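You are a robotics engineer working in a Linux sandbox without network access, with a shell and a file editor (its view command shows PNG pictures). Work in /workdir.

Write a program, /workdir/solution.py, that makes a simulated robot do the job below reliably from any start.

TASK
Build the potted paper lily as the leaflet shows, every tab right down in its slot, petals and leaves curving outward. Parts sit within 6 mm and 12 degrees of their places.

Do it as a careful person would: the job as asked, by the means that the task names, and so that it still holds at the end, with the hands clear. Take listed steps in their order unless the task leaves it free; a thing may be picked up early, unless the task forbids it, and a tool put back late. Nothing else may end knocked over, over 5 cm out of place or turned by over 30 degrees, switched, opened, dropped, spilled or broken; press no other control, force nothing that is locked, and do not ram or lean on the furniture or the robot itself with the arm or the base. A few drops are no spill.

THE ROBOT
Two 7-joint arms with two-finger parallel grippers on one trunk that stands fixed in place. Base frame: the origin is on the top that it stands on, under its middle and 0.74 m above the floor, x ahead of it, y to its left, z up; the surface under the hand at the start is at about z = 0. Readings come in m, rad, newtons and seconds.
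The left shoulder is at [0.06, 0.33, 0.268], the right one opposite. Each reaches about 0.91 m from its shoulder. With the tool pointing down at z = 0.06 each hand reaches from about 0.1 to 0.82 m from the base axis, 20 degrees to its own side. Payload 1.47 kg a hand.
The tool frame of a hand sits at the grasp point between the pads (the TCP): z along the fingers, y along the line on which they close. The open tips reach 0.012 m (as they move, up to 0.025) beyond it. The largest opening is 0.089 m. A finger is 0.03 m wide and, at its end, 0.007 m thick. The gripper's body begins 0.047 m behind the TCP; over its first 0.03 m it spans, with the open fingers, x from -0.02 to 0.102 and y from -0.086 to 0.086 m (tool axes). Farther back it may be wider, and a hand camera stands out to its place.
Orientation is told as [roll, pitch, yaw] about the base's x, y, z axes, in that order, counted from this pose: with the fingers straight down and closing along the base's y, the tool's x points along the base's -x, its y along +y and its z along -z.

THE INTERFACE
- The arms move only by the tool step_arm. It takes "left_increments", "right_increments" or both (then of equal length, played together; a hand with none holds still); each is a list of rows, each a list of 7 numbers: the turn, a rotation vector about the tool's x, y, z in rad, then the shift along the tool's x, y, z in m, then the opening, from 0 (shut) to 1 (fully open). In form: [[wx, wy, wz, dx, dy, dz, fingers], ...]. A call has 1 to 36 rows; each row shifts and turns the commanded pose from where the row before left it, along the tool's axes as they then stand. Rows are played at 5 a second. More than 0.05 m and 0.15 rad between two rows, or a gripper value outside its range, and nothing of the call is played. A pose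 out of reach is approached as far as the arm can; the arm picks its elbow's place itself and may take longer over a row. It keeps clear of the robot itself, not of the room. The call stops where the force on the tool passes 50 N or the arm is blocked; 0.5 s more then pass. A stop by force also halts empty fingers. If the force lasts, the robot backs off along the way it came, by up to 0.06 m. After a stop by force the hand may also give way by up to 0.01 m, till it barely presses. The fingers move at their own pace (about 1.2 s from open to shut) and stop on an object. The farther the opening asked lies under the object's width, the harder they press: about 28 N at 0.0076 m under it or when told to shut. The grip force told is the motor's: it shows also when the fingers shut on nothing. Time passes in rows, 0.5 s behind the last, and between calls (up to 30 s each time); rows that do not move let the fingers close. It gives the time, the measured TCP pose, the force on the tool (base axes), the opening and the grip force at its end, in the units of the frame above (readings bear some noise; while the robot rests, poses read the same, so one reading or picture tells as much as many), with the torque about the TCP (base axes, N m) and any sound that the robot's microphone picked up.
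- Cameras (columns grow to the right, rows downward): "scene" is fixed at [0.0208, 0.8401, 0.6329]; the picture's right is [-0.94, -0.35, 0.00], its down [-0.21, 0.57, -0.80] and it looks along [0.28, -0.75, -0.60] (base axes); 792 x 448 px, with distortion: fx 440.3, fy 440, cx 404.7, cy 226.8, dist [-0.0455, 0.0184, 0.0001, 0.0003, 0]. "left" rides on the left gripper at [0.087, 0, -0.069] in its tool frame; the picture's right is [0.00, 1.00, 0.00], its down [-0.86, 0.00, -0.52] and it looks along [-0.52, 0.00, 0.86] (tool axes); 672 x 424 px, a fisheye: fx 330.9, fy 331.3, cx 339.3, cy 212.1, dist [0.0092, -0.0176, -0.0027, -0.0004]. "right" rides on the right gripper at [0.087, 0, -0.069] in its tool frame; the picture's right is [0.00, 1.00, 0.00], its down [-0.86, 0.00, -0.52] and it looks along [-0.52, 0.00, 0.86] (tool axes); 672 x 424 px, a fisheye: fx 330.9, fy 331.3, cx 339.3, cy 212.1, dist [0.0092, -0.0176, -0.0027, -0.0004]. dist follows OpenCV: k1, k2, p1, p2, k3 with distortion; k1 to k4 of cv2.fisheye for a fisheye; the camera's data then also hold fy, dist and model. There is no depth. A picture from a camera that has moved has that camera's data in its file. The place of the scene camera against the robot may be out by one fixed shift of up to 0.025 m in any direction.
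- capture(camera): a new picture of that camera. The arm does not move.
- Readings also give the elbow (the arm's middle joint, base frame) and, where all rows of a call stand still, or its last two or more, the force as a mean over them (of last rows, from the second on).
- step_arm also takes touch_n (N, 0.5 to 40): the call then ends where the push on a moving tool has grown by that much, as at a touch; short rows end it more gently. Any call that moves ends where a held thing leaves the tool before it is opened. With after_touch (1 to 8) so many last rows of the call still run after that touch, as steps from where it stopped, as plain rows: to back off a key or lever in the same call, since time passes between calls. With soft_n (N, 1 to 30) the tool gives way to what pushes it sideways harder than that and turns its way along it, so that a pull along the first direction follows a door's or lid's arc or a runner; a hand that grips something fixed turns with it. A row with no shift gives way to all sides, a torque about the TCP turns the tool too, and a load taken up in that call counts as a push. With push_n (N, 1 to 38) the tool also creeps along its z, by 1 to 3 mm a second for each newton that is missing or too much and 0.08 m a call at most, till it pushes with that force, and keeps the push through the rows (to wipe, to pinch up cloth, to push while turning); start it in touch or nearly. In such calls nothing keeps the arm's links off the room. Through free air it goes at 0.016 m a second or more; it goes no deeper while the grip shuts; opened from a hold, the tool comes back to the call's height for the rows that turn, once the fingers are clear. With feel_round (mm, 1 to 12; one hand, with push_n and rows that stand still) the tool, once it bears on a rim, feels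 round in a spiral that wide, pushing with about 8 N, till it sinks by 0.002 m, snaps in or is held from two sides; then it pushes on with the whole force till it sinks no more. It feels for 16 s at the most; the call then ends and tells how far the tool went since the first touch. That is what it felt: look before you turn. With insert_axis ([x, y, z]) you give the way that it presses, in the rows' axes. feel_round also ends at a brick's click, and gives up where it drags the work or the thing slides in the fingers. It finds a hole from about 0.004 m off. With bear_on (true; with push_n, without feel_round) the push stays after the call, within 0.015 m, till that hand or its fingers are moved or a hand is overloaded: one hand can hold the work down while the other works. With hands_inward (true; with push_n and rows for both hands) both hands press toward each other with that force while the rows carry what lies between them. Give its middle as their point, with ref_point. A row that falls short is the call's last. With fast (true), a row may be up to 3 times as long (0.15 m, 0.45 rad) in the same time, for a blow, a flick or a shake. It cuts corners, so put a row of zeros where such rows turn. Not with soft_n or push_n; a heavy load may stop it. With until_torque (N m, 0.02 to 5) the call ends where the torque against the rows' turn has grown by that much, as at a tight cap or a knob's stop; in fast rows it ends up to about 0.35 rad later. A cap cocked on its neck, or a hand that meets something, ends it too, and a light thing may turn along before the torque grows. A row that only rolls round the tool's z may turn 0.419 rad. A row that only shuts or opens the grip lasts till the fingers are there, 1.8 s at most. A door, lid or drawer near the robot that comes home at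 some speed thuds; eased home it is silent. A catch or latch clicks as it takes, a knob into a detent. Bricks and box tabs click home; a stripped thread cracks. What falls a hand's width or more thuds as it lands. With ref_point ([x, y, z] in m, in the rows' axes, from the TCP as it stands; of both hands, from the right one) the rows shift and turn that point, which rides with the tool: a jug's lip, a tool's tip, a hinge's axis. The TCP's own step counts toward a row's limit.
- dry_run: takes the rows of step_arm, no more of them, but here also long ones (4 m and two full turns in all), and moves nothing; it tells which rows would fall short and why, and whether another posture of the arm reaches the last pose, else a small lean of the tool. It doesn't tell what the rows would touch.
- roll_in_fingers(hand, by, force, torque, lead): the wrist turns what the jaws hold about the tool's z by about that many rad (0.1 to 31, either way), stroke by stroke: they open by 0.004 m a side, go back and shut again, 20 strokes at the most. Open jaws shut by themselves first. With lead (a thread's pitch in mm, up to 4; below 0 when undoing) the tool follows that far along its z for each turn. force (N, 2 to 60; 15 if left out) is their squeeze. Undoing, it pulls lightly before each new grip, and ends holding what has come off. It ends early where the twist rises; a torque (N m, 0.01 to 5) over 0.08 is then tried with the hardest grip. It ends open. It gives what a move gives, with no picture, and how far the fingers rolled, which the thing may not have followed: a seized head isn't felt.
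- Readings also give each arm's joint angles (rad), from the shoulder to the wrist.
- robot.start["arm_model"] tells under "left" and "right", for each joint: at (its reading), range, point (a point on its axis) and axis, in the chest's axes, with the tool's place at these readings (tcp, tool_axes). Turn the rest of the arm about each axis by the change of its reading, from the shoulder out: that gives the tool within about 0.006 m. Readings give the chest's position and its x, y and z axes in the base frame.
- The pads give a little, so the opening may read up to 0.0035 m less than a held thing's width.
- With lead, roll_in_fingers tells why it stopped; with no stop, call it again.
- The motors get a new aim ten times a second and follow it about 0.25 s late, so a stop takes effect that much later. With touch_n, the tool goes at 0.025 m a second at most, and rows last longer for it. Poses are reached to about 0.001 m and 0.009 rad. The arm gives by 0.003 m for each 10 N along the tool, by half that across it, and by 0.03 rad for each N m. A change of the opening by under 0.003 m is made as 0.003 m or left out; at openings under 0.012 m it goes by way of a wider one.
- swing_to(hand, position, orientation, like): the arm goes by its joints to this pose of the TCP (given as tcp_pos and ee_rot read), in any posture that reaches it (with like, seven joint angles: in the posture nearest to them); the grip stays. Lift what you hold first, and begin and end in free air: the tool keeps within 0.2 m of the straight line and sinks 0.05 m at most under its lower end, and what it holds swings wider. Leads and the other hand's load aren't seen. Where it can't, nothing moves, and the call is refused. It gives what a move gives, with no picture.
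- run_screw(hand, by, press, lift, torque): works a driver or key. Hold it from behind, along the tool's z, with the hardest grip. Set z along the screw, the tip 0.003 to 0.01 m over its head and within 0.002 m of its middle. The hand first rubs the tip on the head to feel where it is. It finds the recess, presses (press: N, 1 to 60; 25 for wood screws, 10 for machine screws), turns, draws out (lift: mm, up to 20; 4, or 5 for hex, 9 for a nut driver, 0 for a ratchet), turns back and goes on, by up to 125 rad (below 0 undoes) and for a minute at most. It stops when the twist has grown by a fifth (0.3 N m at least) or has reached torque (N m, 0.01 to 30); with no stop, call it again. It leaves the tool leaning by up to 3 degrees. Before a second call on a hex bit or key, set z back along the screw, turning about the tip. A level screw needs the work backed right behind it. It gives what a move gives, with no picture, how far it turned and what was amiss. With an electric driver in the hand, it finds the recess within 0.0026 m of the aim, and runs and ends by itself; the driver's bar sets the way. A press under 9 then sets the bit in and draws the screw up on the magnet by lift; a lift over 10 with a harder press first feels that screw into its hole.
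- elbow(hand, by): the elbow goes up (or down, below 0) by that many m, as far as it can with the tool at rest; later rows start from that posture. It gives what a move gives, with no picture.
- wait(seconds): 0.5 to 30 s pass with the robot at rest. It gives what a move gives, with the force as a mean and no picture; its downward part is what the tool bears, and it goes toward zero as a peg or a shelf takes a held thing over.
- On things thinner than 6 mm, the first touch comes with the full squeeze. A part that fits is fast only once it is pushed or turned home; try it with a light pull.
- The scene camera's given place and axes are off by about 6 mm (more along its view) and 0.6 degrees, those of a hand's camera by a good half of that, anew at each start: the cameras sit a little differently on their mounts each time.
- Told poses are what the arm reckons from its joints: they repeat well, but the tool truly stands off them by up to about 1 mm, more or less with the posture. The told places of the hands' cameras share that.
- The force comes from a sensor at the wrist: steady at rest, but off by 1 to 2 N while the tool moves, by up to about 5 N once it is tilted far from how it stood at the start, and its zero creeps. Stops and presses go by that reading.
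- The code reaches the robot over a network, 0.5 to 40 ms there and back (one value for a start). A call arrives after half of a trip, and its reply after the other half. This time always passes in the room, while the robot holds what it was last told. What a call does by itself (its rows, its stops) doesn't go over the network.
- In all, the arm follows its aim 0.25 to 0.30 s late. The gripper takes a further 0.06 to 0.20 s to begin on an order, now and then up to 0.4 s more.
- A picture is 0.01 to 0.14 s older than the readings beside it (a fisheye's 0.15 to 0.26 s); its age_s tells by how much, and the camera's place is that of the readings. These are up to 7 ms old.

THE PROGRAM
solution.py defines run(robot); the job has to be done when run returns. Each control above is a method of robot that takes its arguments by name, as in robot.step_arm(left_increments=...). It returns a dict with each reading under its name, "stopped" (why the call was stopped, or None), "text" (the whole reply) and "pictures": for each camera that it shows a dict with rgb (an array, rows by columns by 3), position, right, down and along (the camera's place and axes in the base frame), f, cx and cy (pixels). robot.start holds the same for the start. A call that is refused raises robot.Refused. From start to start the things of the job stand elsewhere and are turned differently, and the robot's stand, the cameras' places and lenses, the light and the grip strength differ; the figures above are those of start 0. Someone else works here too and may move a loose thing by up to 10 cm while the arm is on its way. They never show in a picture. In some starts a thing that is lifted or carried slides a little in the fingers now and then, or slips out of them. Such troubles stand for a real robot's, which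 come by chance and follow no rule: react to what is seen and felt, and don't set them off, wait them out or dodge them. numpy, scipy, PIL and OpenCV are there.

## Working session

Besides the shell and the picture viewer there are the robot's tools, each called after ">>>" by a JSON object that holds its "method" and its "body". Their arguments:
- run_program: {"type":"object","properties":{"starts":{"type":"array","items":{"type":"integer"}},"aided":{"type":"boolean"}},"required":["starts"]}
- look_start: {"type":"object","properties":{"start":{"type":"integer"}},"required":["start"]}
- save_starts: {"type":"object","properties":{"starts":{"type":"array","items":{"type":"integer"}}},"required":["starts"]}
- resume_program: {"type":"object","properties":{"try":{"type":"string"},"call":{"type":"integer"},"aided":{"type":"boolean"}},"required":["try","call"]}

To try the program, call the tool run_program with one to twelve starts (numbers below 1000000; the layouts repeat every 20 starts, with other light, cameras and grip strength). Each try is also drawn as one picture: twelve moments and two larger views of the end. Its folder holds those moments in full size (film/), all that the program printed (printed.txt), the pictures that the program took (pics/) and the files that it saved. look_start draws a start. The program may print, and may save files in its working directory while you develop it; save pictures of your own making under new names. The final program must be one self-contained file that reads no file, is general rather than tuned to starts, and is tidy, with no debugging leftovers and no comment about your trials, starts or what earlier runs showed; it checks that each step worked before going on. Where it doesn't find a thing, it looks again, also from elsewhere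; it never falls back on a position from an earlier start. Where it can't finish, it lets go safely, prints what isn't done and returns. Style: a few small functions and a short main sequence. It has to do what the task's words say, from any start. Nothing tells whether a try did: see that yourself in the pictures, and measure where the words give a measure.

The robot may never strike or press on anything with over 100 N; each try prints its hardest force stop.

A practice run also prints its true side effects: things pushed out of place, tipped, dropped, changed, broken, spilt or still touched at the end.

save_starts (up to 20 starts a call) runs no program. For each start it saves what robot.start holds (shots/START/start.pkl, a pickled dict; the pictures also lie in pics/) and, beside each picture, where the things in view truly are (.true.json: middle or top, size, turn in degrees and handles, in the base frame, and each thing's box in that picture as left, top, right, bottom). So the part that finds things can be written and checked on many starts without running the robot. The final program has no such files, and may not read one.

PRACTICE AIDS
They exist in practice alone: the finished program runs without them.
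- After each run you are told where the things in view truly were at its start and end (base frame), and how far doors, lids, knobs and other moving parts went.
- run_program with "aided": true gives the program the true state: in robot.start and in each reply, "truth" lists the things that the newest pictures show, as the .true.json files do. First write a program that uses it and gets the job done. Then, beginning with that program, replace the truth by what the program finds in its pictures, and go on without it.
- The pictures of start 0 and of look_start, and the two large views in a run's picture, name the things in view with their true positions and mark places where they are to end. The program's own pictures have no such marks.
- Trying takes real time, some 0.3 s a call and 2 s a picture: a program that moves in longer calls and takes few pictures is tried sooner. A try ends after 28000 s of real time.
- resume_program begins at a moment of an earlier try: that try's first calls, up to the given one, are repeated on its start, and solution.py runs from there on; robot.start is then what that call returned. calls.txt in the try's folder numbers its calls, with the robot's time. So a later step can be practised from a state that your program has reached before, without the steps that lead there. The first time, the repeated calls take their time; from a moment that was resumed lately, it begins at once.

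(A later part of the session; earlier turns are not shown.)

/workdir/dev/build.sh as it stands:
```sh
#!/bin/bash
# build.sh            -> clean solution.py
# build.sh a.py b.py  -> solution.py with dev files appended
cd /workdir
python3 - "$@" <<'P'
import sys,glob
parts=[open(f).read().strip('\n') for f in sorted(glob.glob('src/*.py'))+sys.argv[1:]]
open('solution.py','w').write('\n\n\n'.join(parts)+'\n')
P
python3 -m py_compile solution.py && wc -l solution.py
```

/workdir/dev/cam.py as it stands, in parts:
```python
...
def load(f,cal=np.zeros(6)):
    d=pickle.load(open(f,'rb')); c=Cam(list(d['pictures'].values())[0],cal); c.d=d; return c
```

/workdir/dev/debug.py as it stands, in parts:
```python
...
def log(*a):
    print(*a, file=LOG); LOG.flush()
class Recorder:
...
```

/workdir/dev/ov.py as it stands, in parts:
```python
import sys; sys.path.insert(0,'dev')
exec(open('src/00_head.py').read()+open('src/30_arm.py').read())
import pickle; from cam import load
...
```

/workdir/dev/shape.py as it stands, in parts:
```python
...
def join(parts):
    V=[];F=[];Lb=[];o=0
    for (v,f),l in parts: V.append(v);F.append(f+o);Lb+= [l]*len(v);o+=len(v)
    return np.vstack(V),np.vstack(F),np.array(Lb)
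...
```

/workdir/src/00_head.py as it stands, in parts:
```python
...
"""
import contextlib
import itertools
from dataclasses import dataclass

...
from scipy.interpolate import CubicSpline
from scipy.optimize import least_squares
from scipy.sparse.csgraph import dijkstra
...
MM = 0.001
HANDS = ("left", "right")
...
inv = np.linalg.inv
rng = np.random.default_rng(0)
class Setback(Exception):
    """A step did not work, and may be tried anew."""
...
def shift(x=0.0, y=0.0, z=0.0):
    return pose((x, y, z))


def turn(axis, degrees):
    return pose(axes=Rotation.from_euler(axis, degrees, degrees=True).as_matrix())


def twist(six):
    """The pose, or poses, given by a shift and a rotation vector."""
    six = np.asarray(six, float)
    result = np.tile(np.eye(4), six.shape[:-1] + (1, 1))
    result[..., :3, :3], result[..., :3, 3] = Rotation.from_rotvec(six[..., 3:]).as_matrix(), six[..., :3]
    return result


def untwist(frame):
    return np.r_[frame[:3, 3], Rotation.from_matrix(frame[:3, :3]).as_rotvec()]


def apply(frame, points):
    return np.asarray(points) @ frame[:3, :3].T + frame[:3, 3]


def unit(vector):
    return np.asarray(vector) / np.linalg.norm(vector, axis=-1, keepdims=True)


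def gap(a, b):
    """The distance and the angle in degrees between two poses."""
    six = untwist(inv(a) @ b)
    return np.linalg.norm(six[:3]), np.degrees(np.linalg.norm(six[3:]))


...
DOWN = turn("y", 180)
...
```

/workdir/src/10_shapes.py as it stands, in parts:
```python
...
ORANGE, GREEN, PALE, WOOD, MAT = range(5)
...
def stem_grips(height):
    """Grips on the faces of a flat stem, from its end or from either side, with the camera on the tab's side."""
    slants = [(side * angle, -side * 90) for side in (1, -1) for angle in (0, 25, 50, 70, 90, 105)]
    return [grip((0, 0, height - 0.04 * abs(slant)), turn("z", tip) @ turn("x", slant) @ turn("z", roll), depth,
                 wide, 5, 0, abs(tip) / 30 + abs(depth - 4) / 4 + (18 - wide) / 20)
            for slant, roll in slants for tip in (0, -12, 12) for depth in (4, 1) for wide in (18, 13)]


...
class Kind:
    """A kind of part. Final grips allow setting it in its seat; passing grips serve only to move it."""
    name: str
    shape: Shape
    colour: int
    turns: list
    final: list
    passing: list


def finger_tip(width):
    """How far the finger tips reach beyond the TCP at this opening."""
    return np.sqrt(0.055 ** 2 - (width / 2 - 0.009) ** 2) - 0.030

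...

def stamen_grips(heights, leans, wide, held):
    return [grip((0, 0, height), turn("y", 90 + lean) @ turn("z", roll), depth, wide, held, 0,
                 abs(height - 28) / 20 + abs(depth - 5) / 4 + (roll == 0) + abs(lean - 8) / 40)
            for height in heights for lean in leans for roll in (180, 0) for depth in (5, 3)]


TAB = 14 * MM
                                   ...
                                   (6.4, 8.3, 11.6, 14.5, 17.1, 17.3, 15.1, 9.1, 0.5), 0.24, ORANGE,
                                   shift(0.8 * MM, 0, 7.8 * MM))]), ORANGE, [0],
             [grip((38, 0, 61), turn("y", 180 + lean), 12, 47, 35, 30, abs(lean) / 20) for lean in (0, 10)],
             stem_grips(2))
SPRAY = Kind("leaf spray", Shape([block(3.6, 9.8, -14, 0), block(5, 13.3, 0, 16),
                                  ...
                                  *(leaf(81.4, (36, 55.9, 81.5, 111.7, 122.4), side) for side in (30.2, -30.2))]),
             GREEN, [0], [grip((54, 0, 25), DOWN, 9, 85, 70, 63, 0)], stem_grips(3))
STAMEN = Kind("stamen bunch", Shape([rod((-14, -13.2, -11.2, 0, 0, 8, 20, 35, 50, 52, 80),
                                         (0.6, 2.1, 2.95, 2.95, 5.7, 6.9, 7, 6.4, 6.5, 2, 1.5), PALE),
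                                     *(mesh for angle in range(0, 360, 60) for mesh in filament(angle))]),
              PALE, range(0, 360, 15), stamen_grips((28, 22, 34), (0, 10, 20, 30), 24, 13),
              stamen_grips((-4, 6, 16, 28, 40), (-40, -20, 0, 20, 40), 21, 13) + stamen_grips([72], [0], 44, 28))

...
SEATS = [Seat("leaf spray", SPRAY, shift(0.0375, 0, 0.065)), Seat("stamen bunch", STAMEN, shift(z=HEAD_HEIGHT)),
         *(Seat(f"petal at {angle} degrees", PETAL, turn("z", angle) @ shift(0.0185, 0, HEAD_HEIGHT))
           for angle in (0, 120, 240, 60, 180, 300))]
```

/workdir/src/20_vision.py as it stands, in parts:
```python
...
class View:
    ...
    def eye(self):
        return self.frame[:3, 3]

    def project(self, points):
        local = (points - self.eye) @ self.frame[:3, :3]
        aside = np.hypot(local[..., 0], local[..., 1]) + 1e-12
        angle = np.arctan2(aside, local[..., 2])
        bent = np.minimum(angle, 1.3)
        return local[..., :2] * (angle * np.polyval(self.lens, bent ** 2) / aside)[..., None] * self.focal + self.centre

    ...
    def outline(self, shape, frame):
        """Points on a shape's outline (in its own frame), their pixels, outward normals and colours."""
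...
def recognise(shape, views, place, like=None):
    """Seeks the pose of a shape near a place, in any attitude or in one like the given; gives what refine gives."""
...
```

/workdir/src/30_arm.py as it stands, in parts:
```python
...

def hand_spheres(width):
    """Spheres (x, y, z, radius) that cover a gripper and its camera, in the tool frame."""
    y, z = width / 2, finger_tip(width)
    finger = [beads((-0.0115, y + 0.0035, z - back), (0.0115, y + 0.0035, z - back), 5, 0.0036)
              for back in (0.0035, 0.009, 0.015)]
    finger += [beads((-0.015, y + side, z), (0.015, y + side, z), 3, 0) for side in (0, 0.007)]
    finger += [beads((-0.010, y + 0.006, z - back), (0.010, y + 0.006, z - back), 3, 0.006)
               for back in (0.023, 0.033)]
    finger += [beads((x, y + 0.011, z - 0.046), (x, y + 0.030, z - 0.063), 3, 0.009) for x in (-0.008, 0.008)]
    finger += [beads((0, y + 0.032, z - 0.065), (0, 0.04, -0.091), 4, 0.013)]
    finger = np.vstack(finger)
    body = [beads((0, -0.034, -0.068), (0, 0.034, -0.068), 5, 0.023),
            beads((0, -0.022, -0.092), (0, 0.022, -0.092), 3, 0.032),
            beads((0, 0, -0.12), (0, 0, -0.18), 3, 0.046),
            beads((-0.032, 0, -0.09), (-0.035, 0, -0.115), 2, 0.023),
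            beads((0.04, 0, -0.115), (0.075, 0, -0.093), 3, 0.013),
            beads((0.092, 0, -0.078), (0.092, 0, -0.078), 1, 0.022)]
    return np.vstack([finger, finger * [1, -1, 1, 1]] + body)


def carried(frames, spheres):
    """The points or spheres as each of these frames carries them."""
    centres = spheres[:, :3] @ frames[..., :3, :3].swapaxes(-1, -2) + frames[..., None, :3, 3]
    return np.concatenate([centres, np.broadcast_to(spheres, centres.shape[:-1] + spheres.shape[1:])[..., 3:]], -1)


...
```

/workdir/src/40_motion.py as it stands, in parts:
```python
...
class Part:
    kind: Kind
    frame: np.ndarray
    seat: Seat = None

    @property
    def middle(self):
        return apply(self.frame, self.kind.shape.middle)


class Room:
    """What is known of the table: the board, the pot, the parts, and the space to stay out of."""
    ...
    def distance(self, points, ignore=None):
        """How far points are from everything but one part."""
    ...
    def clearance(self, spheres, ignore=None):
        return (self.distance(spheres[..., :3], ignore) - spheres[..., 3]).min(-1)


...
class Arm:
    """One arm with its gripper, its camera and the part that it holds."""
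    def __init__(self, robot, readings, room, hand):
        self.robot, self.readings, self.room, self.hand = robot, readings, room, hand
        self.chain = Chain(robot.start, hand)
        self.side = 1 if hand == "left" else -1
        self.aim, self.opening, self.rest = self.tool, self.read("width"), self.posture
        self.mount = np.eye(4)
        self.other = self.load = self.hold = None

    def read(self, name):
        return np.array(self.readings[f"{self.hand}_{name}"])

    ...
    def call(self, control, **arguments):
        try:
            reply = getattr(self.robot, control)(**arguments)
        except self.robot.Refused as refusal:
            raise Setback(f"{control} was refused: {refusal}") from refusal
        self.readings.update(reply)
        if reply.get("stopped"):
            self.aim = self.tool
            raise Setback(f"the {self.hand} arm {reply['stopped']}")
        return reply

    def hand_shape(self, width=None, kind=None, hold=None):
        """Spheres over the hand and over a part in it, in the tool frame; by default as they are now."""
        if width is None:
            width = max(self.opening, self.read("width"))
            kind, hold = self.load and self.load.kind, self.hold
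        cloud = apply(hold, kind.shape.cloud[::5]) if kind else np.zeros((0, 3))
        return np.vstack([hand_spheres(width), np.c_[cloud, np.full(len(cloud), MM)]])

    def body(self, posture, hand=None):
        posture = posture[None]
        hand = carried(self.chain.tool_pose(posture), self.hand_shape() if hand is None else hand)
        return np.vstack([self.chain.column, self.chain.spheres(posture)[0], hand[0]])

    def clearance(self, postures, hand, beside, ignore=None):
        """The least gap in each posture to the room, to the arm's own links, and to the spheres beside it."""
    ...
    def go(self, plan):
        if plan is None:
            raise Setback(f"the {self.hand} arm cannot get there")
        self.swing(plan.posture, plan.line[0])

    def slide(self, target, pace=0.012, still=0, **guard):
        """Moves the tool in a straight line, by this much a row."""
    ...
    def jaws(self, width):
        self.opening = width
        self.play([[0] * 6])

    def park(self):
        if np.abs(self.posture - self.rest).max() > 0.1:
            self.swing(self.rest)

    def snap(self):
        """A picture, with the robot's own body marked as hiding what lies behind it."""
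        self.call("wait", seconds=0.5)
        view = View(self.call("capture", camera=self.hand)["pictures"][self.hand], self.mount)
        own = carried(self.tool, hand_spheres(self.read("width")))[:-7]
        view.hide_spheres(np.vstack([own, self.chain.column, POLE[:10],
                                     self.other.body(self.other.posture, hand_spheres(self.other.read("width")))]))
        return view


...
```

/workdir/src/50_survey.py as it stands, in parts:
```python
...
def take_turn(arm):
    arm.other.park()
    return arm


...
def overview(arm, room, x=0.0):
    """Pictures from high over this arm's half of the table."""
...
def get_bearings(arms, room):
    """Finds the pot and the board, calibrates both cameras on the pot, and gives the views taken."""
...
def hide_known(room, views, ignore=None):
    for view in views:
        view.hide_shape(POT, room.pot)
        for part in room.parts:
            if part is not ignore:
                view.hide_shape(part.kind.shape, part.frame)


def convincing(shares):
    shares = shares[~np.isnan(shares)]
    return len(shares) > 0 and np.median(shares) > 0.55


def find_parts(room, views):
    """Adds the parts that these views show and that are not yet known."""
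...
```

```bash
cd /workdir && grep -A12 'q7 test' runs/008_start0/log.txt | cut -c1-150
```

```text
q7 test [-0.    -0.545 -0.     2.336  0.     1.351 -2.4  ]
90 84.5 swing l [379.8 330.4 299.9] q [ 0.01 -0.55 -0.01  2.34 -0.    1.35 -2.4 ] F [-0.1, -0.1, 0.0] w 0.0889 0.0 dq 0.012 
91 85.2 step_ l [379.6 330.1 298.4] q [ 0.01 -0.55 -0.01  2.34 -0.    1.35 -2.4 ] F [-0.1, 0.0, -0.1] w 0.0889 0.0  
92 85.9 step_ l [379.7 330.3 297.5] q [ 0.01 -0.55 -0.01  2.35 -0.    1.34 -2.4 ] F [-0.2, -0.2, 0.0] w 0.0889 0.0  
93 86.7 step_ l [379.8 330.3 297.7] q [ 0.01 -0.55 -0.01  2.34 -0.    1.34 -2.4 ] F [-0.2, 0.0, 0.1] w 0.0889 0.0  
94 87.4 step_ l [379.7 330.2 296.2] q [ 0.01 -0.55 -0.01  2.35 -0.    1.34 -2.4 ] F [-0.1, -0.2, 0.3] w 0.0889 0.1  
95 88.1 step_ l [379.6 330.1 295.2] q [ 0.01 -0.55 -0.01  2.35 -0.    1.34 -2.4 ] F [-0.3, -0.2, 0.0] w 0.0889 0.0  
96 88.8 step_ l [379.7 330.  293.9] q [ 0.01 -0.55 -0.01  2.35 -0.    1.33 -2.4 ] F [-0.1, -0.2, 0.4] w 0.0889 0.0  
97 90.8 step_ l [380.  330.1 219.6] q [ 0.02 -0.51 -0.02  2.54 -0.01  1.11 -2.39] F [0.0, -0.1, 0.2] w 0.0889 0.1  
98 92.7 step_ l [379.8 330.  299.7] q [ 0.04 -0.55 -0.03  2.34 -0.01  1.35 -2.39] F [-0.3, -0.2, -0.2] w 0.0889 0.0  
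q7 test [-0.    -0.545 -0.     2.336 -0.     1.351 -2.6  ]
99 93.7 swing l [379.9 330.2 299.7] q [ 0.02 -0.55 -0.02  2.34 -0.01  1.35 -2.59] F [-0.1, -0.2, -0.2] w 0.0889 0.0 dq 0.023 
100 94.4 step_ l [380.1 330.  298.7] q [ 0.02 -0.55 -0.02  2.34 -0.01  1.35 -2.58] F [-0.1, -0.2, -0.1] w 0.0889 0.1  
101 95.2 step_ l [380.  329.9 297.7] q [ 0.02 -0.55 -0.02  2.34 -0.01  1.34 -2.58] F [0.1, -0.2, -0.1] w 0.0889 0.0  
102 95.9 step_ l [380.1 330.2 296.7] q [ 0.02 -0.55 -0.02  2.35 -0.01  1.34 -2.58] F [-0.1, -0.3, 0.0] w 0.0889 0.0  
103 96.6 step_ l [379.8 330.1 295.4] q [ 0.02 -0.55 -0.02  2.35 -0.01  1.34 -2.58] F [-0.2, -0.3, -0.3] w 0.0889 0.1  
104 97.3 step_ l [379.9 330.1 295.5] q [ 0.02 -0.55 -0.02  2.35 -0.01  1.34 -2.58] F [0.1, -0.3, 0.0] w 0.0889 0.1  
105 98.1 step_ l [380.1 330.1 294.2] q [ 0.02 -0.55 -0.02  2.35 -0.01  1.34 -2.58] F [-0.1, 0.1, 0.2] w 0.0889 0.1  
106 100.0 step_ l [379.8 329.5 219.6] q [ 0.04 -0.51 -0.03  2.54 -0.02  1.11 -2.58] F [-0.2, -0.3, 0.2] w 0.0889 0.1  
107 101.9 step_ l [379.6 330.4 299.7] q [ 0.02 -0.55 -0.01  2.34 -0.01  1.35 -2.59] F [-0.2, -0.1, 0.1] w 0.0889 0.1  
q7 test [-0.    -0.545 -0.     2.336 -0.     1.351 -2.75 ]
108 102.8 swing l [379.7 330.5 299.6] q [ 0.06 -0.55 -0.04  2.34 -0.02  1.35 -2.73] F [0.0, 0.0, 0.4] w 0.0889 0.0 dq 0.056 
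109 103.6 step_ l [379.7 330.4 299.5] q [ 0.05 -0.55 -0.04  2.34 -0.02  1.35 -2.73] F [-0.3, -0.1, 0.4] w 0.0889 0.1  
110 104.3 step_ l [379.6 330.2 298.4] q [ 0.06 -0.55 -0.04  2.34 -0.02  1.35 -2.73] F [0.0, -0.3, 0.1] w 0.0889 0.1  
111 105.0 step_ l [379.6 330.2 297. ] q [ 0.06 -0.55 -0.04  2.35 -0.02  1.34 -2.73] F [-0.3, -0.4, 0.1] w 0.0889 0.2  
112 105.8 step_ l [379.7 330.3 296. ] q [ 0.06 -0.55 -0.04  2.35 -0.02  1.34 -2.73] F [-0.4, -0.1, 0.4] w 0.0889 0.1  
113 106.5 step_ l [379.9 330.3 294.8] q [ 0.06 -0.55 -0.04  2.35 -0.02  1.34 -2.73] F [-0.4, 0.2, 0.1] w 0.0889 0.0  
114 107.2 step_ l [379.7 330.3 293.8] q [ 0.06 -0.55 -0.04  2.35 -0.03  1.33 -2.73] F [-0.3, -0.3, 0.0] w 0.0889 0.1  
115 109.2 step_ l [379.9 329.8 219.4] q [ 0.04 -0.51 -0.03  2.54 -0.02  1.11 -2.73] F [-0.4, -0.1, 0.3] w 0.0889 0.1  
116 111.1 step_ l [379.8 330.3 300.2] q [ 0.05 -0.55 -0.04  2.34 -0.02  1.35 -2.73] F [-0.4, -0.1, -0.2] w 0.0889 0.1  
q7 test [-0.    -0.545 -0.     2.336 -0.     1.351 -2.9  ]
117 112.0 swing l [380.1 329.9 299.9] q [-0.01 -0.55  0.01  2.34  0.    1.35 -2.9 ] F [0.0, -0.3, -0.2] w 0.0889 0.0 dq 0.012 
118 112.8 step_ l [379.9 330.  298.9] q [-0.01 -0.55  0.01  2.34  0.    1.35 -2.9 ] F [-0.3, 0.0, 0.2] w 0.0889 0.1  
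119 113.5 step_ l [379.9 329.9 297.7] q [-0.01 -0.55  0.01  2.34  0.    1.34 -2.9 ] F [-0.2, -0.2, 0.3] w 0.0889 0.1  
120 114.2 step_ l [380.  329.9 296.6] q [-0.01 -0.55  0.01  2.35  0.    1.34 -2.9 ] F [-0.2, 0.1, 0.4] w 0.0889 0.0  
121 115.0 step_ l [379.9 330.  295.5] q [-0.01 -0.55  0.01  2.35  0.    1.34 -2.9 ] F [-0.2, 0.0, -0.2] w 0.0889 0.1  
122 115.7 step_ l [380.  330.  295.6] q [-0.01 -0.55  0.01  2.35  0.    1.34 -2.9 ] F [-0.3, 0.1, 0.0] w 0.0889 0.0  
123 116.4 step_ l [379.8 329.9 294.6] q [-0.01 -0.55  0.01  2.35  0.    1.34 -2.9 ] F [-0.4, 0.0, 0.4] w 0.0889 0.0  
124 118.4 step_ l [380.  330.2 219.2] q [ 0.   -0.51 -0.    2.54 -0.    1.11 -2.9 ] F [-0.2, -0.3, 0.2] w 0.0889 0.1  
125 120.3 step_ l [379.9 330.  300. ] q [-0.01 -0.55  0.01  2.34  0.    1.35 -2.9 ] F [-0.2, 0.2, 0.2] w 0.0889 0.0  
```

```bash
cd /workdir
cat > dev/rec.py <<'E'
from lib import *
def records(path):
    f=open(path+'/rec.pkl','rb'); out=[]
    while True:
        try: out.append(pickle.load(f))
        except EOFError: break
    for x in out:
        if isinstance(x,dict):
            for p in (x.get('pictures') or {}).values(): p['rgb']=cv2.imdecode(p['rgb'],1)
    return out[0], list(zip(out[1::2],out[2::2]))
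E
cd dev && python3 - <<'P'
from rec import *
s,R=records('../runs/008_start0')
print(R[2][0], {k:v for k,v in R[2][1].items() if k not in('pictures','truth')})
print(R[41][0], R[41][1]['text'])
print(np.array(s['arm_model']['left']['range']).T)
print(s['truth'][:3])
P
grep -h -i -m6 "touch\|stop" ../runs/005_start0/printed.txt | cut -c1-400; tail -20 ../dev/t2.py
```

```text
('wait', {'seconds': 0.5}) {'stopped': None, 'text': 'clock: 6.4\nleft_tcp_pos: [0.2417, 0.2, 0.3557]\nleft_ee_rot: [0.002, 0.543, 3.141]\nleft_wrist_force: [-0.9, -0.7, 0.0]\nleft_mean force: [-0.89, -0.75, 0.12]\nleft_torque: [0.1, -0.14, 0.04]\nleft_width: 0.0889\nleft_grasp_force: 0.0\nleft_joint angles: [0.456, -1.335, 0.286, 2.663, -0.012, 1.34, 0.59]\nleft_elbow: [-0.1919, 0.4371, 0.385]\nright_tcp_pos: [0.4628, -0.0019, 0.3115]\nright_ee_rot: [0.0, 0.0, 0.0]\nright_wrist_force: [0.1, -0.2, -0.1]\nright_mean force: [-0.01, 0.0, -0.02]\nright_torque: [0.03, 0.02, 0.0]\nright_width: 0.0889\nright_grasp_force: 0.0\nright_joint angles: [0.504, 0.141, 0.194, 1.634, -0.028, 1.37, -2.438]\nright_elbow: [0.136, -0.2769, 0.5513]\nchest position: [-0.0001, -0.0, 0.2681]\nchest axes: [[1.0, 0.0, 0.0], [0.0, 1.0, 0.0], [0.0, 0.0, 1.0]]', 'clock': 6.4, 'left_tcp_pos': [0.2417, 0.2, 0.3557], 'left_ee_rot': [0.002, 0.543, 3.141], 'left_wrist_force': [-0.9, -0.7, 0.0], 'left_mean force': [-0.89, -0.75, 0.12], 'left_torque': [0.1, -0.14, 0.04], 'left_width': 0.0889, 'left_grasp_force': 0.0, 'left_joint angles': [0.456, -1.335, 0.286, 2.663, -0.012, 1.34, 0.59], 'left_elbow': [-0.1919, 0.4371, 0.385], 'right_tcp_pos': [0.4628, -0.0019, 0.3115], 'right_ee_rot': [0.0, 0.0, 0.0], 'right_wrist_force': [0.1, -0.2, -0.1], 'right_mean force': [-0.01, 0.0, -0.02], 'right_torque': [0.03, 0.02, 0.0], 'right_width': 0.0889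, 'right_grasp_force': 0.0, 'right_joint angles': [0.504, 0.141, 0.194, 1.634, -0.028, 1.37, -2.438], 'right_elbow': [0.136, -0.2769, 0.5513], 'chest position': [-0.0001, -0.0, 0.2681], 'chest axes': [[1.0, 0.0, 0.0], [0.0, 1.0, 0.0], [0.0, 0.0, 1.0]]}
('step_arm', {'left_increments': [[-1.8077084835731096e-35, 1.232595164407831e-32, 6.730123975065168e-20, 0.001896669949490727, 0.0020128881830234796, -0.0005588203348190492, 0.9988764044943822]]}) clock: 53.6
left_tcp_pos: [0.3133, 0.159, 0.2247]
left_ee_rot: [-0.004, 0.0, 1.568]
left_wrist_force: [-0.2, -0.3, -0.1]
left_torque: [0.06, -0.04, 0.01]
left_width: 0.0889
left_grasp_force: 0.0
left_joint angles: [0.459, -0.578, 0.12, 2.571, 0.07, 1.143, -1.044]
left_elbow: [-0.0468, 0.376, 0.5419]
right_tcp_pos: [0.2696, -0.3265, 0.36]
right_ee_rot: [-0.002, 0.0, -1.573]
right_wrist_force: [-0.1, 0.0, 0.1]
right_torque: [0.0, -0.02, 0.0]
right_width: 0.0889
right_grasp_force: 0.0
right_joint angles: [-0.052, -0.904, 0.037, 2.358, 0.028, 1.688, -1.595]
right_elbow: [-0.1371, -0.3179, 0.4909]
left joints allow a turn about the tool's z of: [3.316, -4.887]
chest position: [-0.0001, -0.0, 0.2681]
chest axes: [[1.0, 0.0, 0.0], [0.0, 1.0, 0.0], [0.0, 0.0, 1.0]]
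[[-3.054 -2.025 -3.054 -0.052 -3.054 -1.658 -3.054]
 [ 3.054  2.059  3.054  3.159  3.054  3.107  3.054]]
[{'name': 'leaf spray', 'centre': [0.41, -0.116, 0.035], 'size': [0.089, 0.073, 0.056], 'yaw': -90.0, 'tilt': 4, 'foot_top_z': [0.005, 0.066]}, {'name': 'stamen bunch', 'centre': [0.475, 0.177, 0.019], 'size': [0.028, 0.032, 0.099], 'yaw': 124.0, 'tilt': 84, 'foot_top_z': [0.0, 0.037]}, {'name': 'lily petal', 'centre': [0.178, 0.166, 0.01], 'size': [0.082, 0.035, 0.081], 'yaw': -7.0, 'tilt': 78, 'foot_top_z': [-0.018, 0.038]}]
go right [0.31   0.004  0.2838] err [  32.7 -112.2   32.7] [23.   21.48 38.22] stopped in row 10 (right hand): the arm was blocked (forearm on something outside); the commanded pose is now the measured one F [0.1, 0.1, 0.1] w 0.0889 t 22.8
go right [ 0.35 -0.25  0.35] err [-28.3 157.   -0.8] [-29.87 -28.27 -58.61] stopped in row 6 (right hand): the arm was blocked (upper arm on something outside); the commanded pose is now the measured one F [0.1, 0.2, 0.1] w 0.0889 t 56.8
nudge [ 0.  0. -8.] [0.4081, -0.0719, 0.0683] [0.003, 0.024, -1.564] [-0.2, 1.2, 0.7] [0.0, -0.04, 0.0] 0.0 ([0.41, -0.127, 0.036], -90.0, 6) stopped in row 4 (right hand): the held thing left the tool; the commanded pose is now the measured one
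nudge [0. 0. 8.] [0.4118, -0.1377, 0.0839] [0.0, 0.005, -1.568] [-1.7, -1.6, 7.3] [0.04, 0.1, 0.04] 0.0 ([0.413, -0.13, 0.031], -91.0, 20) stopped in row 1 (right hand): the held thing left the tool; the commanded pose is now the measured one
from lib import *
class Fake:
    def __init__(s,k): s.start=pickle.load(open(f'shots/{k}/start.pkl','rb'))
r=Fake(3); rd=dict(r.start); room=Room(); L,R=[Arm(r,rd,room,h) for h in HANDS]; L.other,R.other=R,L
for px,py,a,k in ((.315,-.225,R,0),(.315,-.225,L,0),(.315,-.225,L,5),(.265,-.075,R,3),(.315,.025,L,5)):
    room.pot=shift(px,py)@turn('z',-90); room.board=shift(px,py); s=SEATS[k]; g=s.kind.final[0]
    for x,z in ((.045,.04),(0,0)):
        T=(room.pot@s.frame@shift(x,0,z)@g.frame)[None].repeat(40,0)
        q,ok=a.chain.solve(T,a.seeds(T[:1],40)); q=q[ok]; m=np.minimum(q-a.chain.low,a.chain.high-q).min(1); c=a.clearance(q,hand_spheres(g.wide),a.other.chain.column); st=a.chain.strain(q)[0]
        print(px,py,a.hand,s.name,ok.sum()); o=np.argsort(st); print(np.c_[q,m,c,st][o[[0,len(o)//3,2*len(o)//3]]])
```

```bash
cd /workdir && python3 - <<'P'
import re
s=open('src/10_shapes.py').read()
s=s.replace('''    """A kind of part. Final grips allow setting it in its seat; passing grips serve only to move it."""
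    name: str
    shape: Shape
    colour: int
    turns: list
    final: list
    passing: list
''','''    """A kind of part. Final grips allow setting it in its seat; passing grips serve only to move it.

    Held at hover, a pose in the frame of its seat, it lets the hand's camera see the hole.
    """
    name: str
    shape: Shape
    colour: int
    turns: list
    hover: np.ndarray
    final: list
    passing: list
''')
s=s.replace('''def stamen_grips(heights, leans, wide, held):
    return [grip((0, 0, height), turn("y", 90 + lean) @ turn("z", roll), depth, wide, held, 0,
                 abs(height - 28) / 20 + abs(depth - 5) / 4 + (roll == 0) + abs(lean - 8) / 40)
            for height in heights for lean in leans for roll in (180, 0) for depth in (5, 3)]
''','''def stamen_grips(heights, leans, rolls, wide, held):
    """Grips across the stamen from all round; rolled by 180 degrees, the camera is on the anthers' side."""
    return [grip((0, 0, height), turn("z", side) @ turn("y", 90 + lean) @ turn("z", roll), depth, wide, held, 0,
                 abs(height - 28) / 20 + abs(depth - 6) / 4 + abs(lean - 15) / 40)
            for height, lean, roll, side, depth in itertools.product(heights, leans, rolls, range(0, 360, 15), (6, 4))]
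''')
s=s.replace('''ORANGE, [0],
             [grip''','''ORANGE, [0],
             shift(0.035, 0, 0.025) @ turn("y", 6),
             [grip''')
s=s.replace('''             GREEN, [0], [grip((54, 0, 25), DOWN, 9, 85, 70, 63, 0)], stem_grips(3))''','''             GREEN, [0], shift(0.015, 0, 0.035) @ turn("y", 6),
             [grip((54, 0, 25), DOWN, 9, 85, 70, 63, 0)], stem_grips(3))''')
s=s.replace('''              PALE, range(0, 360, 15), stamen_grips((28, 22, 34), (0, 10, 20, 30), 24, 13),
              stamen_grips((-4, 6, 16, 28, 40), (-40, -20, 0, 20, 40), 21, 13) + stamen_grips([72], [0], 44, 28))''','''              PALE, range(0, 360, 15), shift(z=0.026), stamen_grips((28, 34), (15, 25, 35), [180], 24, 13),
              stamen_grips((0, 16, 36), (-30, 0, 30), (0, 180), 21, 13) + stamen_grips([72], [0], (0, 180), 44, 28))''')
open('src/10_shapes.py','w').write(s)

s=open('src/30_arm.py').read()
s=s.replace("def hand_spheres(width):","@functools.cache\ndef hand_spheres(width):")
open('src/30_arm.py','w').write(s)
s=open('src/00_head.py').read()
s=s.replace("import contextlib\n","import contextlib\nimport functools\n").replace("import least_squares","import least_squares, linear_sum_assignment")
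open('src/00_head.py','w').write(s)

s=open('src/40_motion.py').read()
s=s.replace('''        self.readings.update(reply)
        if reply''','''        self.readings.update(reply)
        if self.load:
            self.load.frame = self.tool @ self.hold
        if reply''')
s=s.replace('''        self.aim, self.opening, self.rest = self.tool, self.read("width"), self.posture''','''        self.aim, self.opening, self.rest = self.tool, self.width, self.posture''')
s=s.replace('''    @property
    def posture(self):''','''    @property
    def width(self):
        return float(self.read("width"))

    @property
    def posture(self):''')
s=s.replace('self.other.read("width")','self.other.width').replace('max(self.opening, self.read("width"))','max(self.opening, self.width)').replace('hand_spheres(self.read("width"))','hand_spheres(self.width)')
open('src/40_motion.py','w').write(s)

s=open('src/50_survey.py').read()
s=s.replace('''def convincing(shares):
    shares = shares[~np.isnan(shares)]
    return len(shares) > 0 and np.median(shares) > 0.55
''','''def convincing(shares, least=0.55):
    shares = shares[~np.isnan(shares)]
    return len(shares) > 0 and np.median(shares) > least


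def refit(room, part, views):
    """Sets a part's pose by pictures that should show it about where it is thought to be."""
    hide_known(room, views, part)
    fits = [refine(part.kind.shape, part.frame, views)]
    if not convincing(fits[0][1], 0.75):
        fits.append(recognise(part.kind.shape, views, part.middle, part.frame))
    frame, shares = max(fits, key=lambda fit: np.nansum(fit[1]))
    if not convincing(shares):
        raise Setback(f"the {part.kind.name} is not where it should be")
    part.frame = frame
''')
s+='''

def survey(arms, room):
    """Forgets the parts that are not in the pot, and looks for them anew."""
    room.parts = [part for part in room.parts if part.seat]
    views = []
    for x in (0, -0.08, 0.1):
        for arm in arms:
            views += overview(take_turn(arm), room, x)
        find_parts(room, views)
        if len(room.parts) == len(SEATS):
            break
'''
open('src/50_survey.py','w').write(s)
P
cat > src/60_task.py <<'E'
# ---------------------------------------------------------------- taking parts

def plan_grip(arm, part, grips, beside=None, whim=0.0):
    """The best way for an arm to close in on a part with one of these grips and to lift it, or None."""
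    tools = part.frame @ np.array([grip.frame for grip in grips])
    lines = np.stack([tools @ shift(z=-0.055), tools @ shift(z=-0.025), tools, shift(z=0.025) @ tools], 1)
    costs = np.array([grip.cost for grip in grips]) + rng.uniform(0, whim, len(grips))
    return arm.plan(lines, [hand_spheres(grip.wide) for grip in grips], costs, part, beside)


def holds(arm):
    return arm.load is not None and arm.width > arm.opening + 0.8 * MM


def close_in(arm, part, grips, beside=None, whim=0.0):
    """Brings the open hand before a part, and plans the grip anew for as long as its picture differs much."""
    for _ in range(3):
        plan = plan_grip(arm, part, grips, beside, whim)
        if plan is None:
            raise Setback(f"the {arm.hand} hand cannot get at the {part.kind.name}")
        grip = grips[plan.index]
        arm.jaws(grip.wide)
        arm.go(plan)
        refit(arm.room, part, [arm.snap()])
        tool = part.frame @ grip.frame
        clear = arm.room.clearance(carried(tool, hand_spheres(grip.wide)), part) > 0
        if clear and np.less(gap(tool, plan.line[2]), (8 * MM, 10)).all():
            return grip
    raise Setback(f"the {part.kind.name} is not seen clearly enough")


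def grasp(arm, part, grips, beside=None, whim=0.0):
    grip = close_in(arm, part, grips, beside, whim)
    tool = part.frame @ grip.frame
    arm.slide(tool @ shift(z=-0.04))
    try:
        arm.slide(tool, 2.5 * MM, touch_n=5)
    except Setback:
        if gap(arm.tool, tool)[0] > 3 * MM:
            raise
        arm.slide(arm.aim @ shift(z=-1.5 * MM))
    arm.jaws(grip.asked)
    if not max(grip.asked + 0.8 * MM, grip.held - 6 * MM) < arm.width < grip.held + 4 * MM:
        arm.jaws(grip.wide)
        raise Setback(f"the {arm.hand} hand missed the {part.kind.name}")
    arm.load, arm.hold, arm.grip, part.seat = part, inv(arm.tool) @ part.frame, grip, None


def pick(arm, part, grips, whim):
    grasp(take_turn(arm), part, grips, whim=whim)
    arm.slide(shift(z=0.018) @ arm.aim, 2 * MM)
    arm.slide(shift(z=0.017) @ arm.aim)
    if not holds(arm):
        raise Setback(f"the {part.kind.name} slipped from the {arm.hand} hand")


def release(arm):
    """Opens the hand and draws it back."""
    arm.load = None
    arm.jaws(arm.grip.wide)
    arm.slide(arm.aim @ shift(z=-0.045), 6 * MM)


def plan_meeting(giver, taker):
    """Where in the air one hand should hold its part so that the other can take it with a final grip."""
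    part, room = giver.load, giver.room
    axes = twist(np.c_[np.zeros((1500, 3)), Rotation.random(1500, random_state=rng).as_rotvec()])
    frames = twist(np.c_[rng.uniform((0.15, -0.2, 0.12), (0.42, 0.2, 0.3), (1500, 3)), np.zeros((1500, 3))]) @ axes
    grips = part.kind.final[:1] if len(part.kind.turns) == 1 else rng.choice(part.kind.final, 1500)
    tools = {giver: frames @ inv(giver.hold), taker: frames @ np.array([grip.frame for grip in grips])}
    costs = sum(1 - tool[:, :3, 2] @ unit([0.25, -0.7 * arm.side, -0.7]) for arm, tool in tools.items())
    costs += 3 * frames[:, 2, 3] + 10 * np.maximum(0, 0.17 - np.linalg.norm(frames[:, :2, 3] - room.pot[:2, 3], axis=1))
    found = []
    for k in np.argsort(costs)[:60]:
        offer = giver.plan([[tools[giver][k], tools[giver][k] @ shift(z=-0.045)]], ignore=part, margin=0.02)
        if offer:
            beside = giver.body(offer.posture, hand_spheres(giver.grip.wide))
            taking = plan_grip(taker, Part(part.kind, frames[k]), part.kind.final, beside)
            found += [(costs[k] + offer.cost + taking.cost, offer)] if taking else []
        if len(found) == 4:
            break
    return min(found, key=lambda pair: pair[0])[1] if found else None


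def hand_over(giver, taker):
    part = giver.load
    giver.go(plan_meeting(giver, taker))
    if not holds(giver):
        raise Setback(f"the {part.kind.name} slipped from the {giver.hand} hand")
    grasp(taker, part, part.kind.final, giver.body(giver.posture, hand_spheres(giver.grip.wide)))
    release(giver)
    if not holds(taker):
        raise Setback(f"the {part.kind.name} slipped from the {taker.hand} hand")
    giver.park()


def lay_down(arm):
    """Lays the held part on a free spot, if it can be on one that both arms reach."""
    part, room, hand = arm.load, arm.room, arm.hand_shape()
    count = 600
    spins = np.c_[np.zeros((count, 3)), rng.normal(0, 0.45, (count, 2)), np.zeros(count)]
    yaws = np.c_[np.zeros((count, 5)), rng.uniform(-np.pi, np.pi, count)]
    frames = twist(yaws) @ twist(spins) @ DOWN @ arm.hold
    spots = np.c_[rng.uniform((0.13, -0.4), (0.45, 0.4), (count, 2)), np.full(count, 0.05)]
    frames[:, :3, 3] = spots - frames[:, :3, :3] @ part.kind.shape.middle
    tools = frames @ inv(arm.hold)
    spheres = carried(tools, hand)
    tools[:, 2, 3] += 0.013 - (spheres[..., 2] - spheres[..., 3]).min(1)
    heights = carried(tools @ arm.hold, part.kind.shape.middle[None])[:, 0, 2]
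    crowding = np.maximum(0, 0.04 - room.distance(spots + (0, 0, 0.01), part)) + np.abs(spots[:, 1]) / 10
    lines = np.stack([tools @ shift(z=-0.05), tools @ shift(z=-0.025), tools], 1)
    plan = arm.plan(lines, hand, 60 * heights + 100 * crowding, part)
    arm.go(plan)
    arm.slide(plan.line[-1], 3 * MM, touch_n=5)
    release(arm)


# ---------------------------------------------------------------- setting parts

def plan_seat(arm, seat, hold, width):
    """The best way for an arm to bring a part that it holds like this into a seat, or None."""
    stages = np.array([seat.kind.hover, shift(z=0.025), shift(z=TAB), np.eye(4)]) @ inv(hold)
    lines = [arm.room.pot @ seat.frame @ turn("z", angle) @ stages for angle in seat.kind.turns]
    return arm.plan(lines, hand_spheres(width), ignore=arm.load)


def take_aim(arm, seat):
    """Hovers by the seat and gives the tool's pose at which the part would sit in it, both seen in one picture."""
    part, room = arm.load, arm.room
    for _ in range(3):
        plan = plan_seat(arm, seat, arm.hold, arm.grip.wide)
        if plan is None:
            raise Setback(f"the {arm.hand} hand cannot set the {seat.name} as it holds it")
        place = plan.line[-1] @ arm.hold
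        if gap(arm.tool, plan.line[0])[0] < 0.06 and np.abs(plan.posture - arm.posture).max() < 0.4:
            arm.slide(plan.line[0])
        else:
            arm.go(plan)
        view, before = arm.snap(), arm.hold
        refit(room, part, [view])
        arm.hold = inv(arm.tool) @ part.frame
        if np.less(gap(before, arm.hold), (6 * MM, 6)).all():
            break
    hole = spot_hole(view, place, seat.kind is STAMEN, 3 * MM)
    if hole is not None:
        place[:3, 3] = hole
    return place @ inv(arm.hold)


def lower(arm, seated):
    """Lowers the part in small steps; tells if it went right down before it met resistance."""
    arm.slide(shift(z=TAB + 3 * MM) @ seated, 4 * MM, still=3)
    zero = arm.read("mean force")
    for height in np.r_[np.arange(16, 10, -0.7), np.arange(9, -3, -1.5)] * MM:
        arm.slide(shift(z=height) @ seated, still=3)
        force = arm.read("mean force") - zero
        log("   lower", round(height * 1000, 1), (arm.tool[:3, 3] - seated[:3, 3]) * 1000, force)
        if force[2] > (0.8 if height > 0.01 else 3):
            break
    return height < 2 * MM


def insert(arm, seat):
    part = arm.load
    rings = [(0, 1), (0.6, 6), (1.2, 10), (1.8, 14)]
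    offsets = [turn("z", 360 * k / count) @ shift(radius * MM) for radius, count in rings for k in range(count)]
    for attempt, offset in enumerate(offsets):
        if attempt % 4 == 0:
            seated = take_aim(arm, seat)
            arm.slide(shift(z=0.025) @ seated)
        if lower(arm, shift(*offset[:3, 3]) @ seated):
            break
        arm.slide(shift(z=TAB + 3 * MM) @ shift(*offset[:3, 3]) @ seated, 3 * MM)
        if attempt % 4 == 3:
            arm.slide(shift(z=0.025) @ seated)
    else:
        raise Setback(f"the {seat.name} does not go in")
    release(arm)
    refit(arm.room, part, [arm.snap()])
    check_seat(arm.room, part, seat)


def check_seat(room, part, seat):
    """Marks a part as seated, if its pose says that it is."""
    local = inv(room.pot @ seat.frame) @ part.frame
    log("   seat", seat.name, untwist(local)[:3] * 1000, np.degrees(untwist(local)[3:]))
    part.seat = None
    if np.linalg.norm(local[:3, 3]) > 3.5 * MM or min(gap(turn("z", a), local)[1] for a in seat.kind.turns) > 11:
        raise Setback(f"the {seat.name} does not sit right")
    part.seat = seat


# ---------------------------------------------------------------- the job

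def cost_of(plan):
    return 1000 if plan is None else plan.cost


def fetchings(arms, part):
    """For each arm, the cheapest way to get the part into its hand: its cost, the arm that picks, and the grips."""
    final, passing = ({arm: cost_of(plan_grip(arm, part, grips)) for arm in arms}
                      for grips in (part.kind.final, part.kind.passing))
    return {arm: min([(final[arm], arm, part.kind.final), (passing[arm.other] + 5, arm.other, part.kind.passing),
                      (passing[arm] + 20, arm, part.kind.passing), (final[arm.other] + 20, arm.other, part.kind.final)],
                     key=lambda way: way[0]) for arm in arms}


def choose(arms, room, seat):
    """The part and the arm for a seat, chosen so that the later seats can be served too, and how to fetch the part."""
    parts = [part for part in room.parts if part.kind is seat.kind and not part.seat]
    if not parts:
        raise Setback(f"no {seat.kind.name} is to be seen")
    seats = [later for later in SEATS[SEATS.index(seat):] if later.kind is seat.kind][:len(parts)]
    grip, ways = seat.kind.final[0], [fetchings(arms, part) for part in parts]
    setting = np.array([[cost_of(plan_seat(arm, later, inv(grip.frame), grip.wide)) for arm in arms] for later in seats])
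    costs = setting[:, None] + np.array([[way[arm][0] for arm in arms] for way in ways])
    log("costs", seat.name, setting.T.round(1), np.array([[way[arm][0] for arm in arms] for way in ways]).T.round(1))
    index = linear_sum_assignment(costs.min(2))[1][0]
    arm = arms[costs[0, index].argmin()]
    return parts[index], arm, *ways[index][arm][1:]


def free_hands(arms):
    """Lays down what the hands hold and takes them out of the way."""
    for arm in sorted(arms, key=holds):
        with contextlib.suppress(Setback):
            if holds(arm):
                lay_down(arm)
            arm.load = None
            arm.park()


def fill(arms, room, seat):
    for attempt in range(6):
        try:
            part, setter, picker, grips = choose(arms, room, seat)
            log("chosen", part.middle, setter.hand, picker.hand, grips is part.kind.final)
            pick(picker, part, grips, 0.5 * attempt)
            if picker is not setter and grips is part.kind.passing:
                hand_over(picker, setter)
            elif picker is not setter or grips is part.kind.passing:
                raise Setback(f"the {part.kind.name} has to be laid elsewhere")
            insert(setter, seat)
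            return
        except Setback as setback:
            print(f"{seat.name}: {setback}")
            free_hands(arms)
            survey(arms, room)
    raise Setback("too many tries")


def run(robot):
    room, readings = Room(), dict(robot.start)
    arms = left, right = [Arm(robot, readings, room, hand) for hand in HANDS]
    left.other, right.other = right, left
    try:
        find_parts(room, get_bearings(arms, room))
        for seat in SEATS:
            fill(arms, room, seat)
    except Setback as setback:
        print(f"Giving up: {setback}")
    free_hands(arms)
    missing = [seat.name for seat in SEATS if all(part.seat is not seat for part in room.parts)]
    print(f"Not done: {', '.join(missing)}" if missing else "The lily is built.")
E
sed -i 's/self.other = self.load = self.hold = None/self.other = self.load = self.hold = self.grip = None/' src/40_motion.py
cat >> dev/debug.py <<'E'
def _tile(view, shape, frame, size=300):
    p = view.outline(shape, frame)[1]
    if len(p) < 2: return np.zeros((size, size, 3), np.uint8)
    m = (p.min(0) + p.max(0)) / 2; z = size / ((p.max(0) - p.min(0)).max() + 40); A = np.array([[z, 0, size / 2 - z * m[0]], [0, z, size / 2 - z * m[1]]])
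    im = cv2.warpAffine((255 * (view.image[:, :, ::-1] / 255.) ** .7).astype(np.uint8), A, (size, size), flags=cv2.INTER_CUBIC)
    for u in p[::2] * z + A[:, 2]: cv2.circle(im, tuple(np.round(u).astype(int)), 1, (255, 255, 0), -1)
    return im
REC = [None]; TILES = []
_refit, _run, _refine, _spot_hole = refit, run, refine, spot_hole
LAST = []
def refine(*a, **k):
    r = _refine(*a, **k); LAST.append(r[1]); return r
def refit(room, part, views):
    before = part.frame; LAST.clear(); ok = 'FAIL'
    try:
        _refit(room, part, views); ok = ''
    finally:
        d = untwist(inv(before) @ part.frame)
        log('   refit', len(TILES), part.kind.name, 'shares', np.array(LAST).T, 'moved', d[:3] * 1000, np.degrees(d[3:]), ok)
        t = _tile(views[0], part.kind.shape, part.frame); cv2.putText(t, f'{len(TILES)} c{REC[0].n} {ok}', (4, 16), 0, .55, (255, 255, 255), 2); TILES.append(t)
        T = TILES + [0 * t] * (-len(TILES) % 6)
        cv2.imwrite('tiles.png', np.vstack([np.hstack(T[i:i + 6]) for i in range(0, len(T), 6)]))
def spot_hole(view, frame, is_round, reach):
    r = _spot_hole(view, frame, is_round, reach)
    if reach > 2.6 * MM: log('   hole', None if r is None else apply(inv(frame), r) * 1000, view.project(frame[:3, 3]))
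    return r
_init = Setback.__init__
def _logged(s, *a):
    _init(s, *a); log('!! SETBACK', *a)
Setback.__init__ = _logged
def run(robot):
    REC[0] = Recorder(robot); t = time.time()
    _run(REC[0]); print('real', round(time.time() - t))
E
dev/build.sh dev/debug.py
```

```text
1344 solution.py
```

>>> {"method": "run_program", "body": {"starts": [0,3], "aided": true}}

```text
start 0: the program ran to its end; ended at 345 s after 219 calls; force stops 0; side effects: lily petal is still touched; lily petal is still touched; picture: runs/009_start0/film.png
truly, at the start (base frame, m): leaf spray middle [0.41, -0.116, 0.035], turned -90.0 degrees; stamen bunch middle [0.475, 0.177, 0.019], turned 124.0 degrees; lily petal middle [0.178, 0.166, 0.01], turned -7.0 degrees; lily petal middle [0.3, 0.305, 0.048], turned 0.0 degrees; lily petal middle [0.254, 0.471, 0.008], turned -115.0 degrees; lily petal middle [0.198, -0.087, 0.016], turned -7.0 degrees; lily petal middle [0.3, -0.155, 0.048], turned 0.0 degrees; lily petal middle [0.146, -0.2, 0.008], turned -5.0 degrees; lily leaflet middle [0.635, 0.075, 0.133], turned -90.0 degrees; lily pot middle [0.315, 0.075, 0.065], turned -90.0 degrees; lily project board middle [0.36, 0.075, 0.012], turned -90.0 degrees
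truly, at the end (base frame, m): leaf spray middle [0.315, -0.003, 0.076], turned -90.0 degrees; stamen bunch middle [0.315, 0.074, 0.157], turned 150.0 degrees; lily petal middle [0.178, 0.166, 0.01], turned -7.0 degrees; lily petal middle [0.315, 0.019, 0.147], turned -90.0 degrees; lily petal middle [0.109, -0.04, 0.007], turned 104.0 degrees; lily petal middle [0.198, -0.087, 0.016], turned -7.0 degrees; lily petal middle [0.3, -0.155, 0.048], turned 0.0 degrees; lily petal middle [0.184, -0.019, 0.031], turned 9.0 degrees; lily pot middle [0.315, 0.075, 0.065], turned -90.0 degrees; lily project board middle [0.36, 0.075, 0.012], turned -90.0 degrees
petal at 0 degrees: swing_to was refused: it found no way there; nothing moved
petal at 120 degrees: swing_to was refused: it found no way there; nothing moved
Giving up: swing_to was refused: it found no way there; nothing moved
Not done: petal at 120 degrees, petal at 240 degrees, petal at 60 degrees, petal at 180 degrees, petal at 300 degrees
real 384

start 3: the program ran to its end; ended at 385 s after 253 calls; force stops 0; side effects: none; picture: runs/009_start3/film.png
truly, at the start (base frame, m): leaf spray middle [0.41, -0.016, 0.035], turned -90.0 degrees; stamen bunch middle [0.458, 0.181, 0.019], turned 101.0 degrees; lily petal middle [0.196, 0.257, 0.011], turned 86.0 degrees; lily petal middle [0.3, 0.405, 0.048], turned 0.0 degrees; lily petal middle [0.22, 0.56, 0.007], turned -70.0 degrees; lily petal middle [0.151, 0.007, 0.008], turned -41.0 degrees; lily petal middle [0.3, -0.055, 0.048], turned 0.0 degrees; lily petal middle [0.111, -0.169, 0.008], turned -12.0 degrees; lily pot middle [0.315, 0.175, 0.065], turned -90.0 degrees; lily project board middle [0.36, 0.175, 0.012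], turned -90.0 degrees; lily leaflet middle [0.636, 0.162, 0.133], turned -87.0 degrees
truly, at the end (base frame, m): leaf spray middle [0.315, 0.097, 0.076], turned -90.0 degrees; stamen bunch middle [0.458, 0.181, 0.019], turned 101.0 degrees; lily petal middle [0.196, 0.257, 0.011], turned 86.0 degrees; lily petal middle [0.3, 0.405, 0.048], turned 0.0 degrees; lily petal middle [0.22, 0.561, 0.008], turned -70.0 degrees; lily petal middle [0.151, 0.007, 0.008], turned -41.0 degrees; lily petal middle [0.3, -0.055, 0.048], turned 0.0 degrees; lily petal middle [0.111, -0.169, 0.008], turned -12.0 degrees
leaf spray: the leaf spray does not sit right
leaf spray: the leaf spray is not where it should be
leaf spray: the leaf spray is not where it should be
leaf spray: the left hand cannot get at the leaf spray
leaf spray: the left hand cannot get at the leaf spray
leaf spray: the left hand cannot get at the leaf spray
Giving up: too many tries
Not done: leaf spray, stamen bunch, petal at 0 degrees, petal at 120 degrees, petal at 240 degrees, petal at 60 degrees, petal at 180 degrees, petal at 300 degrees
real 400
```

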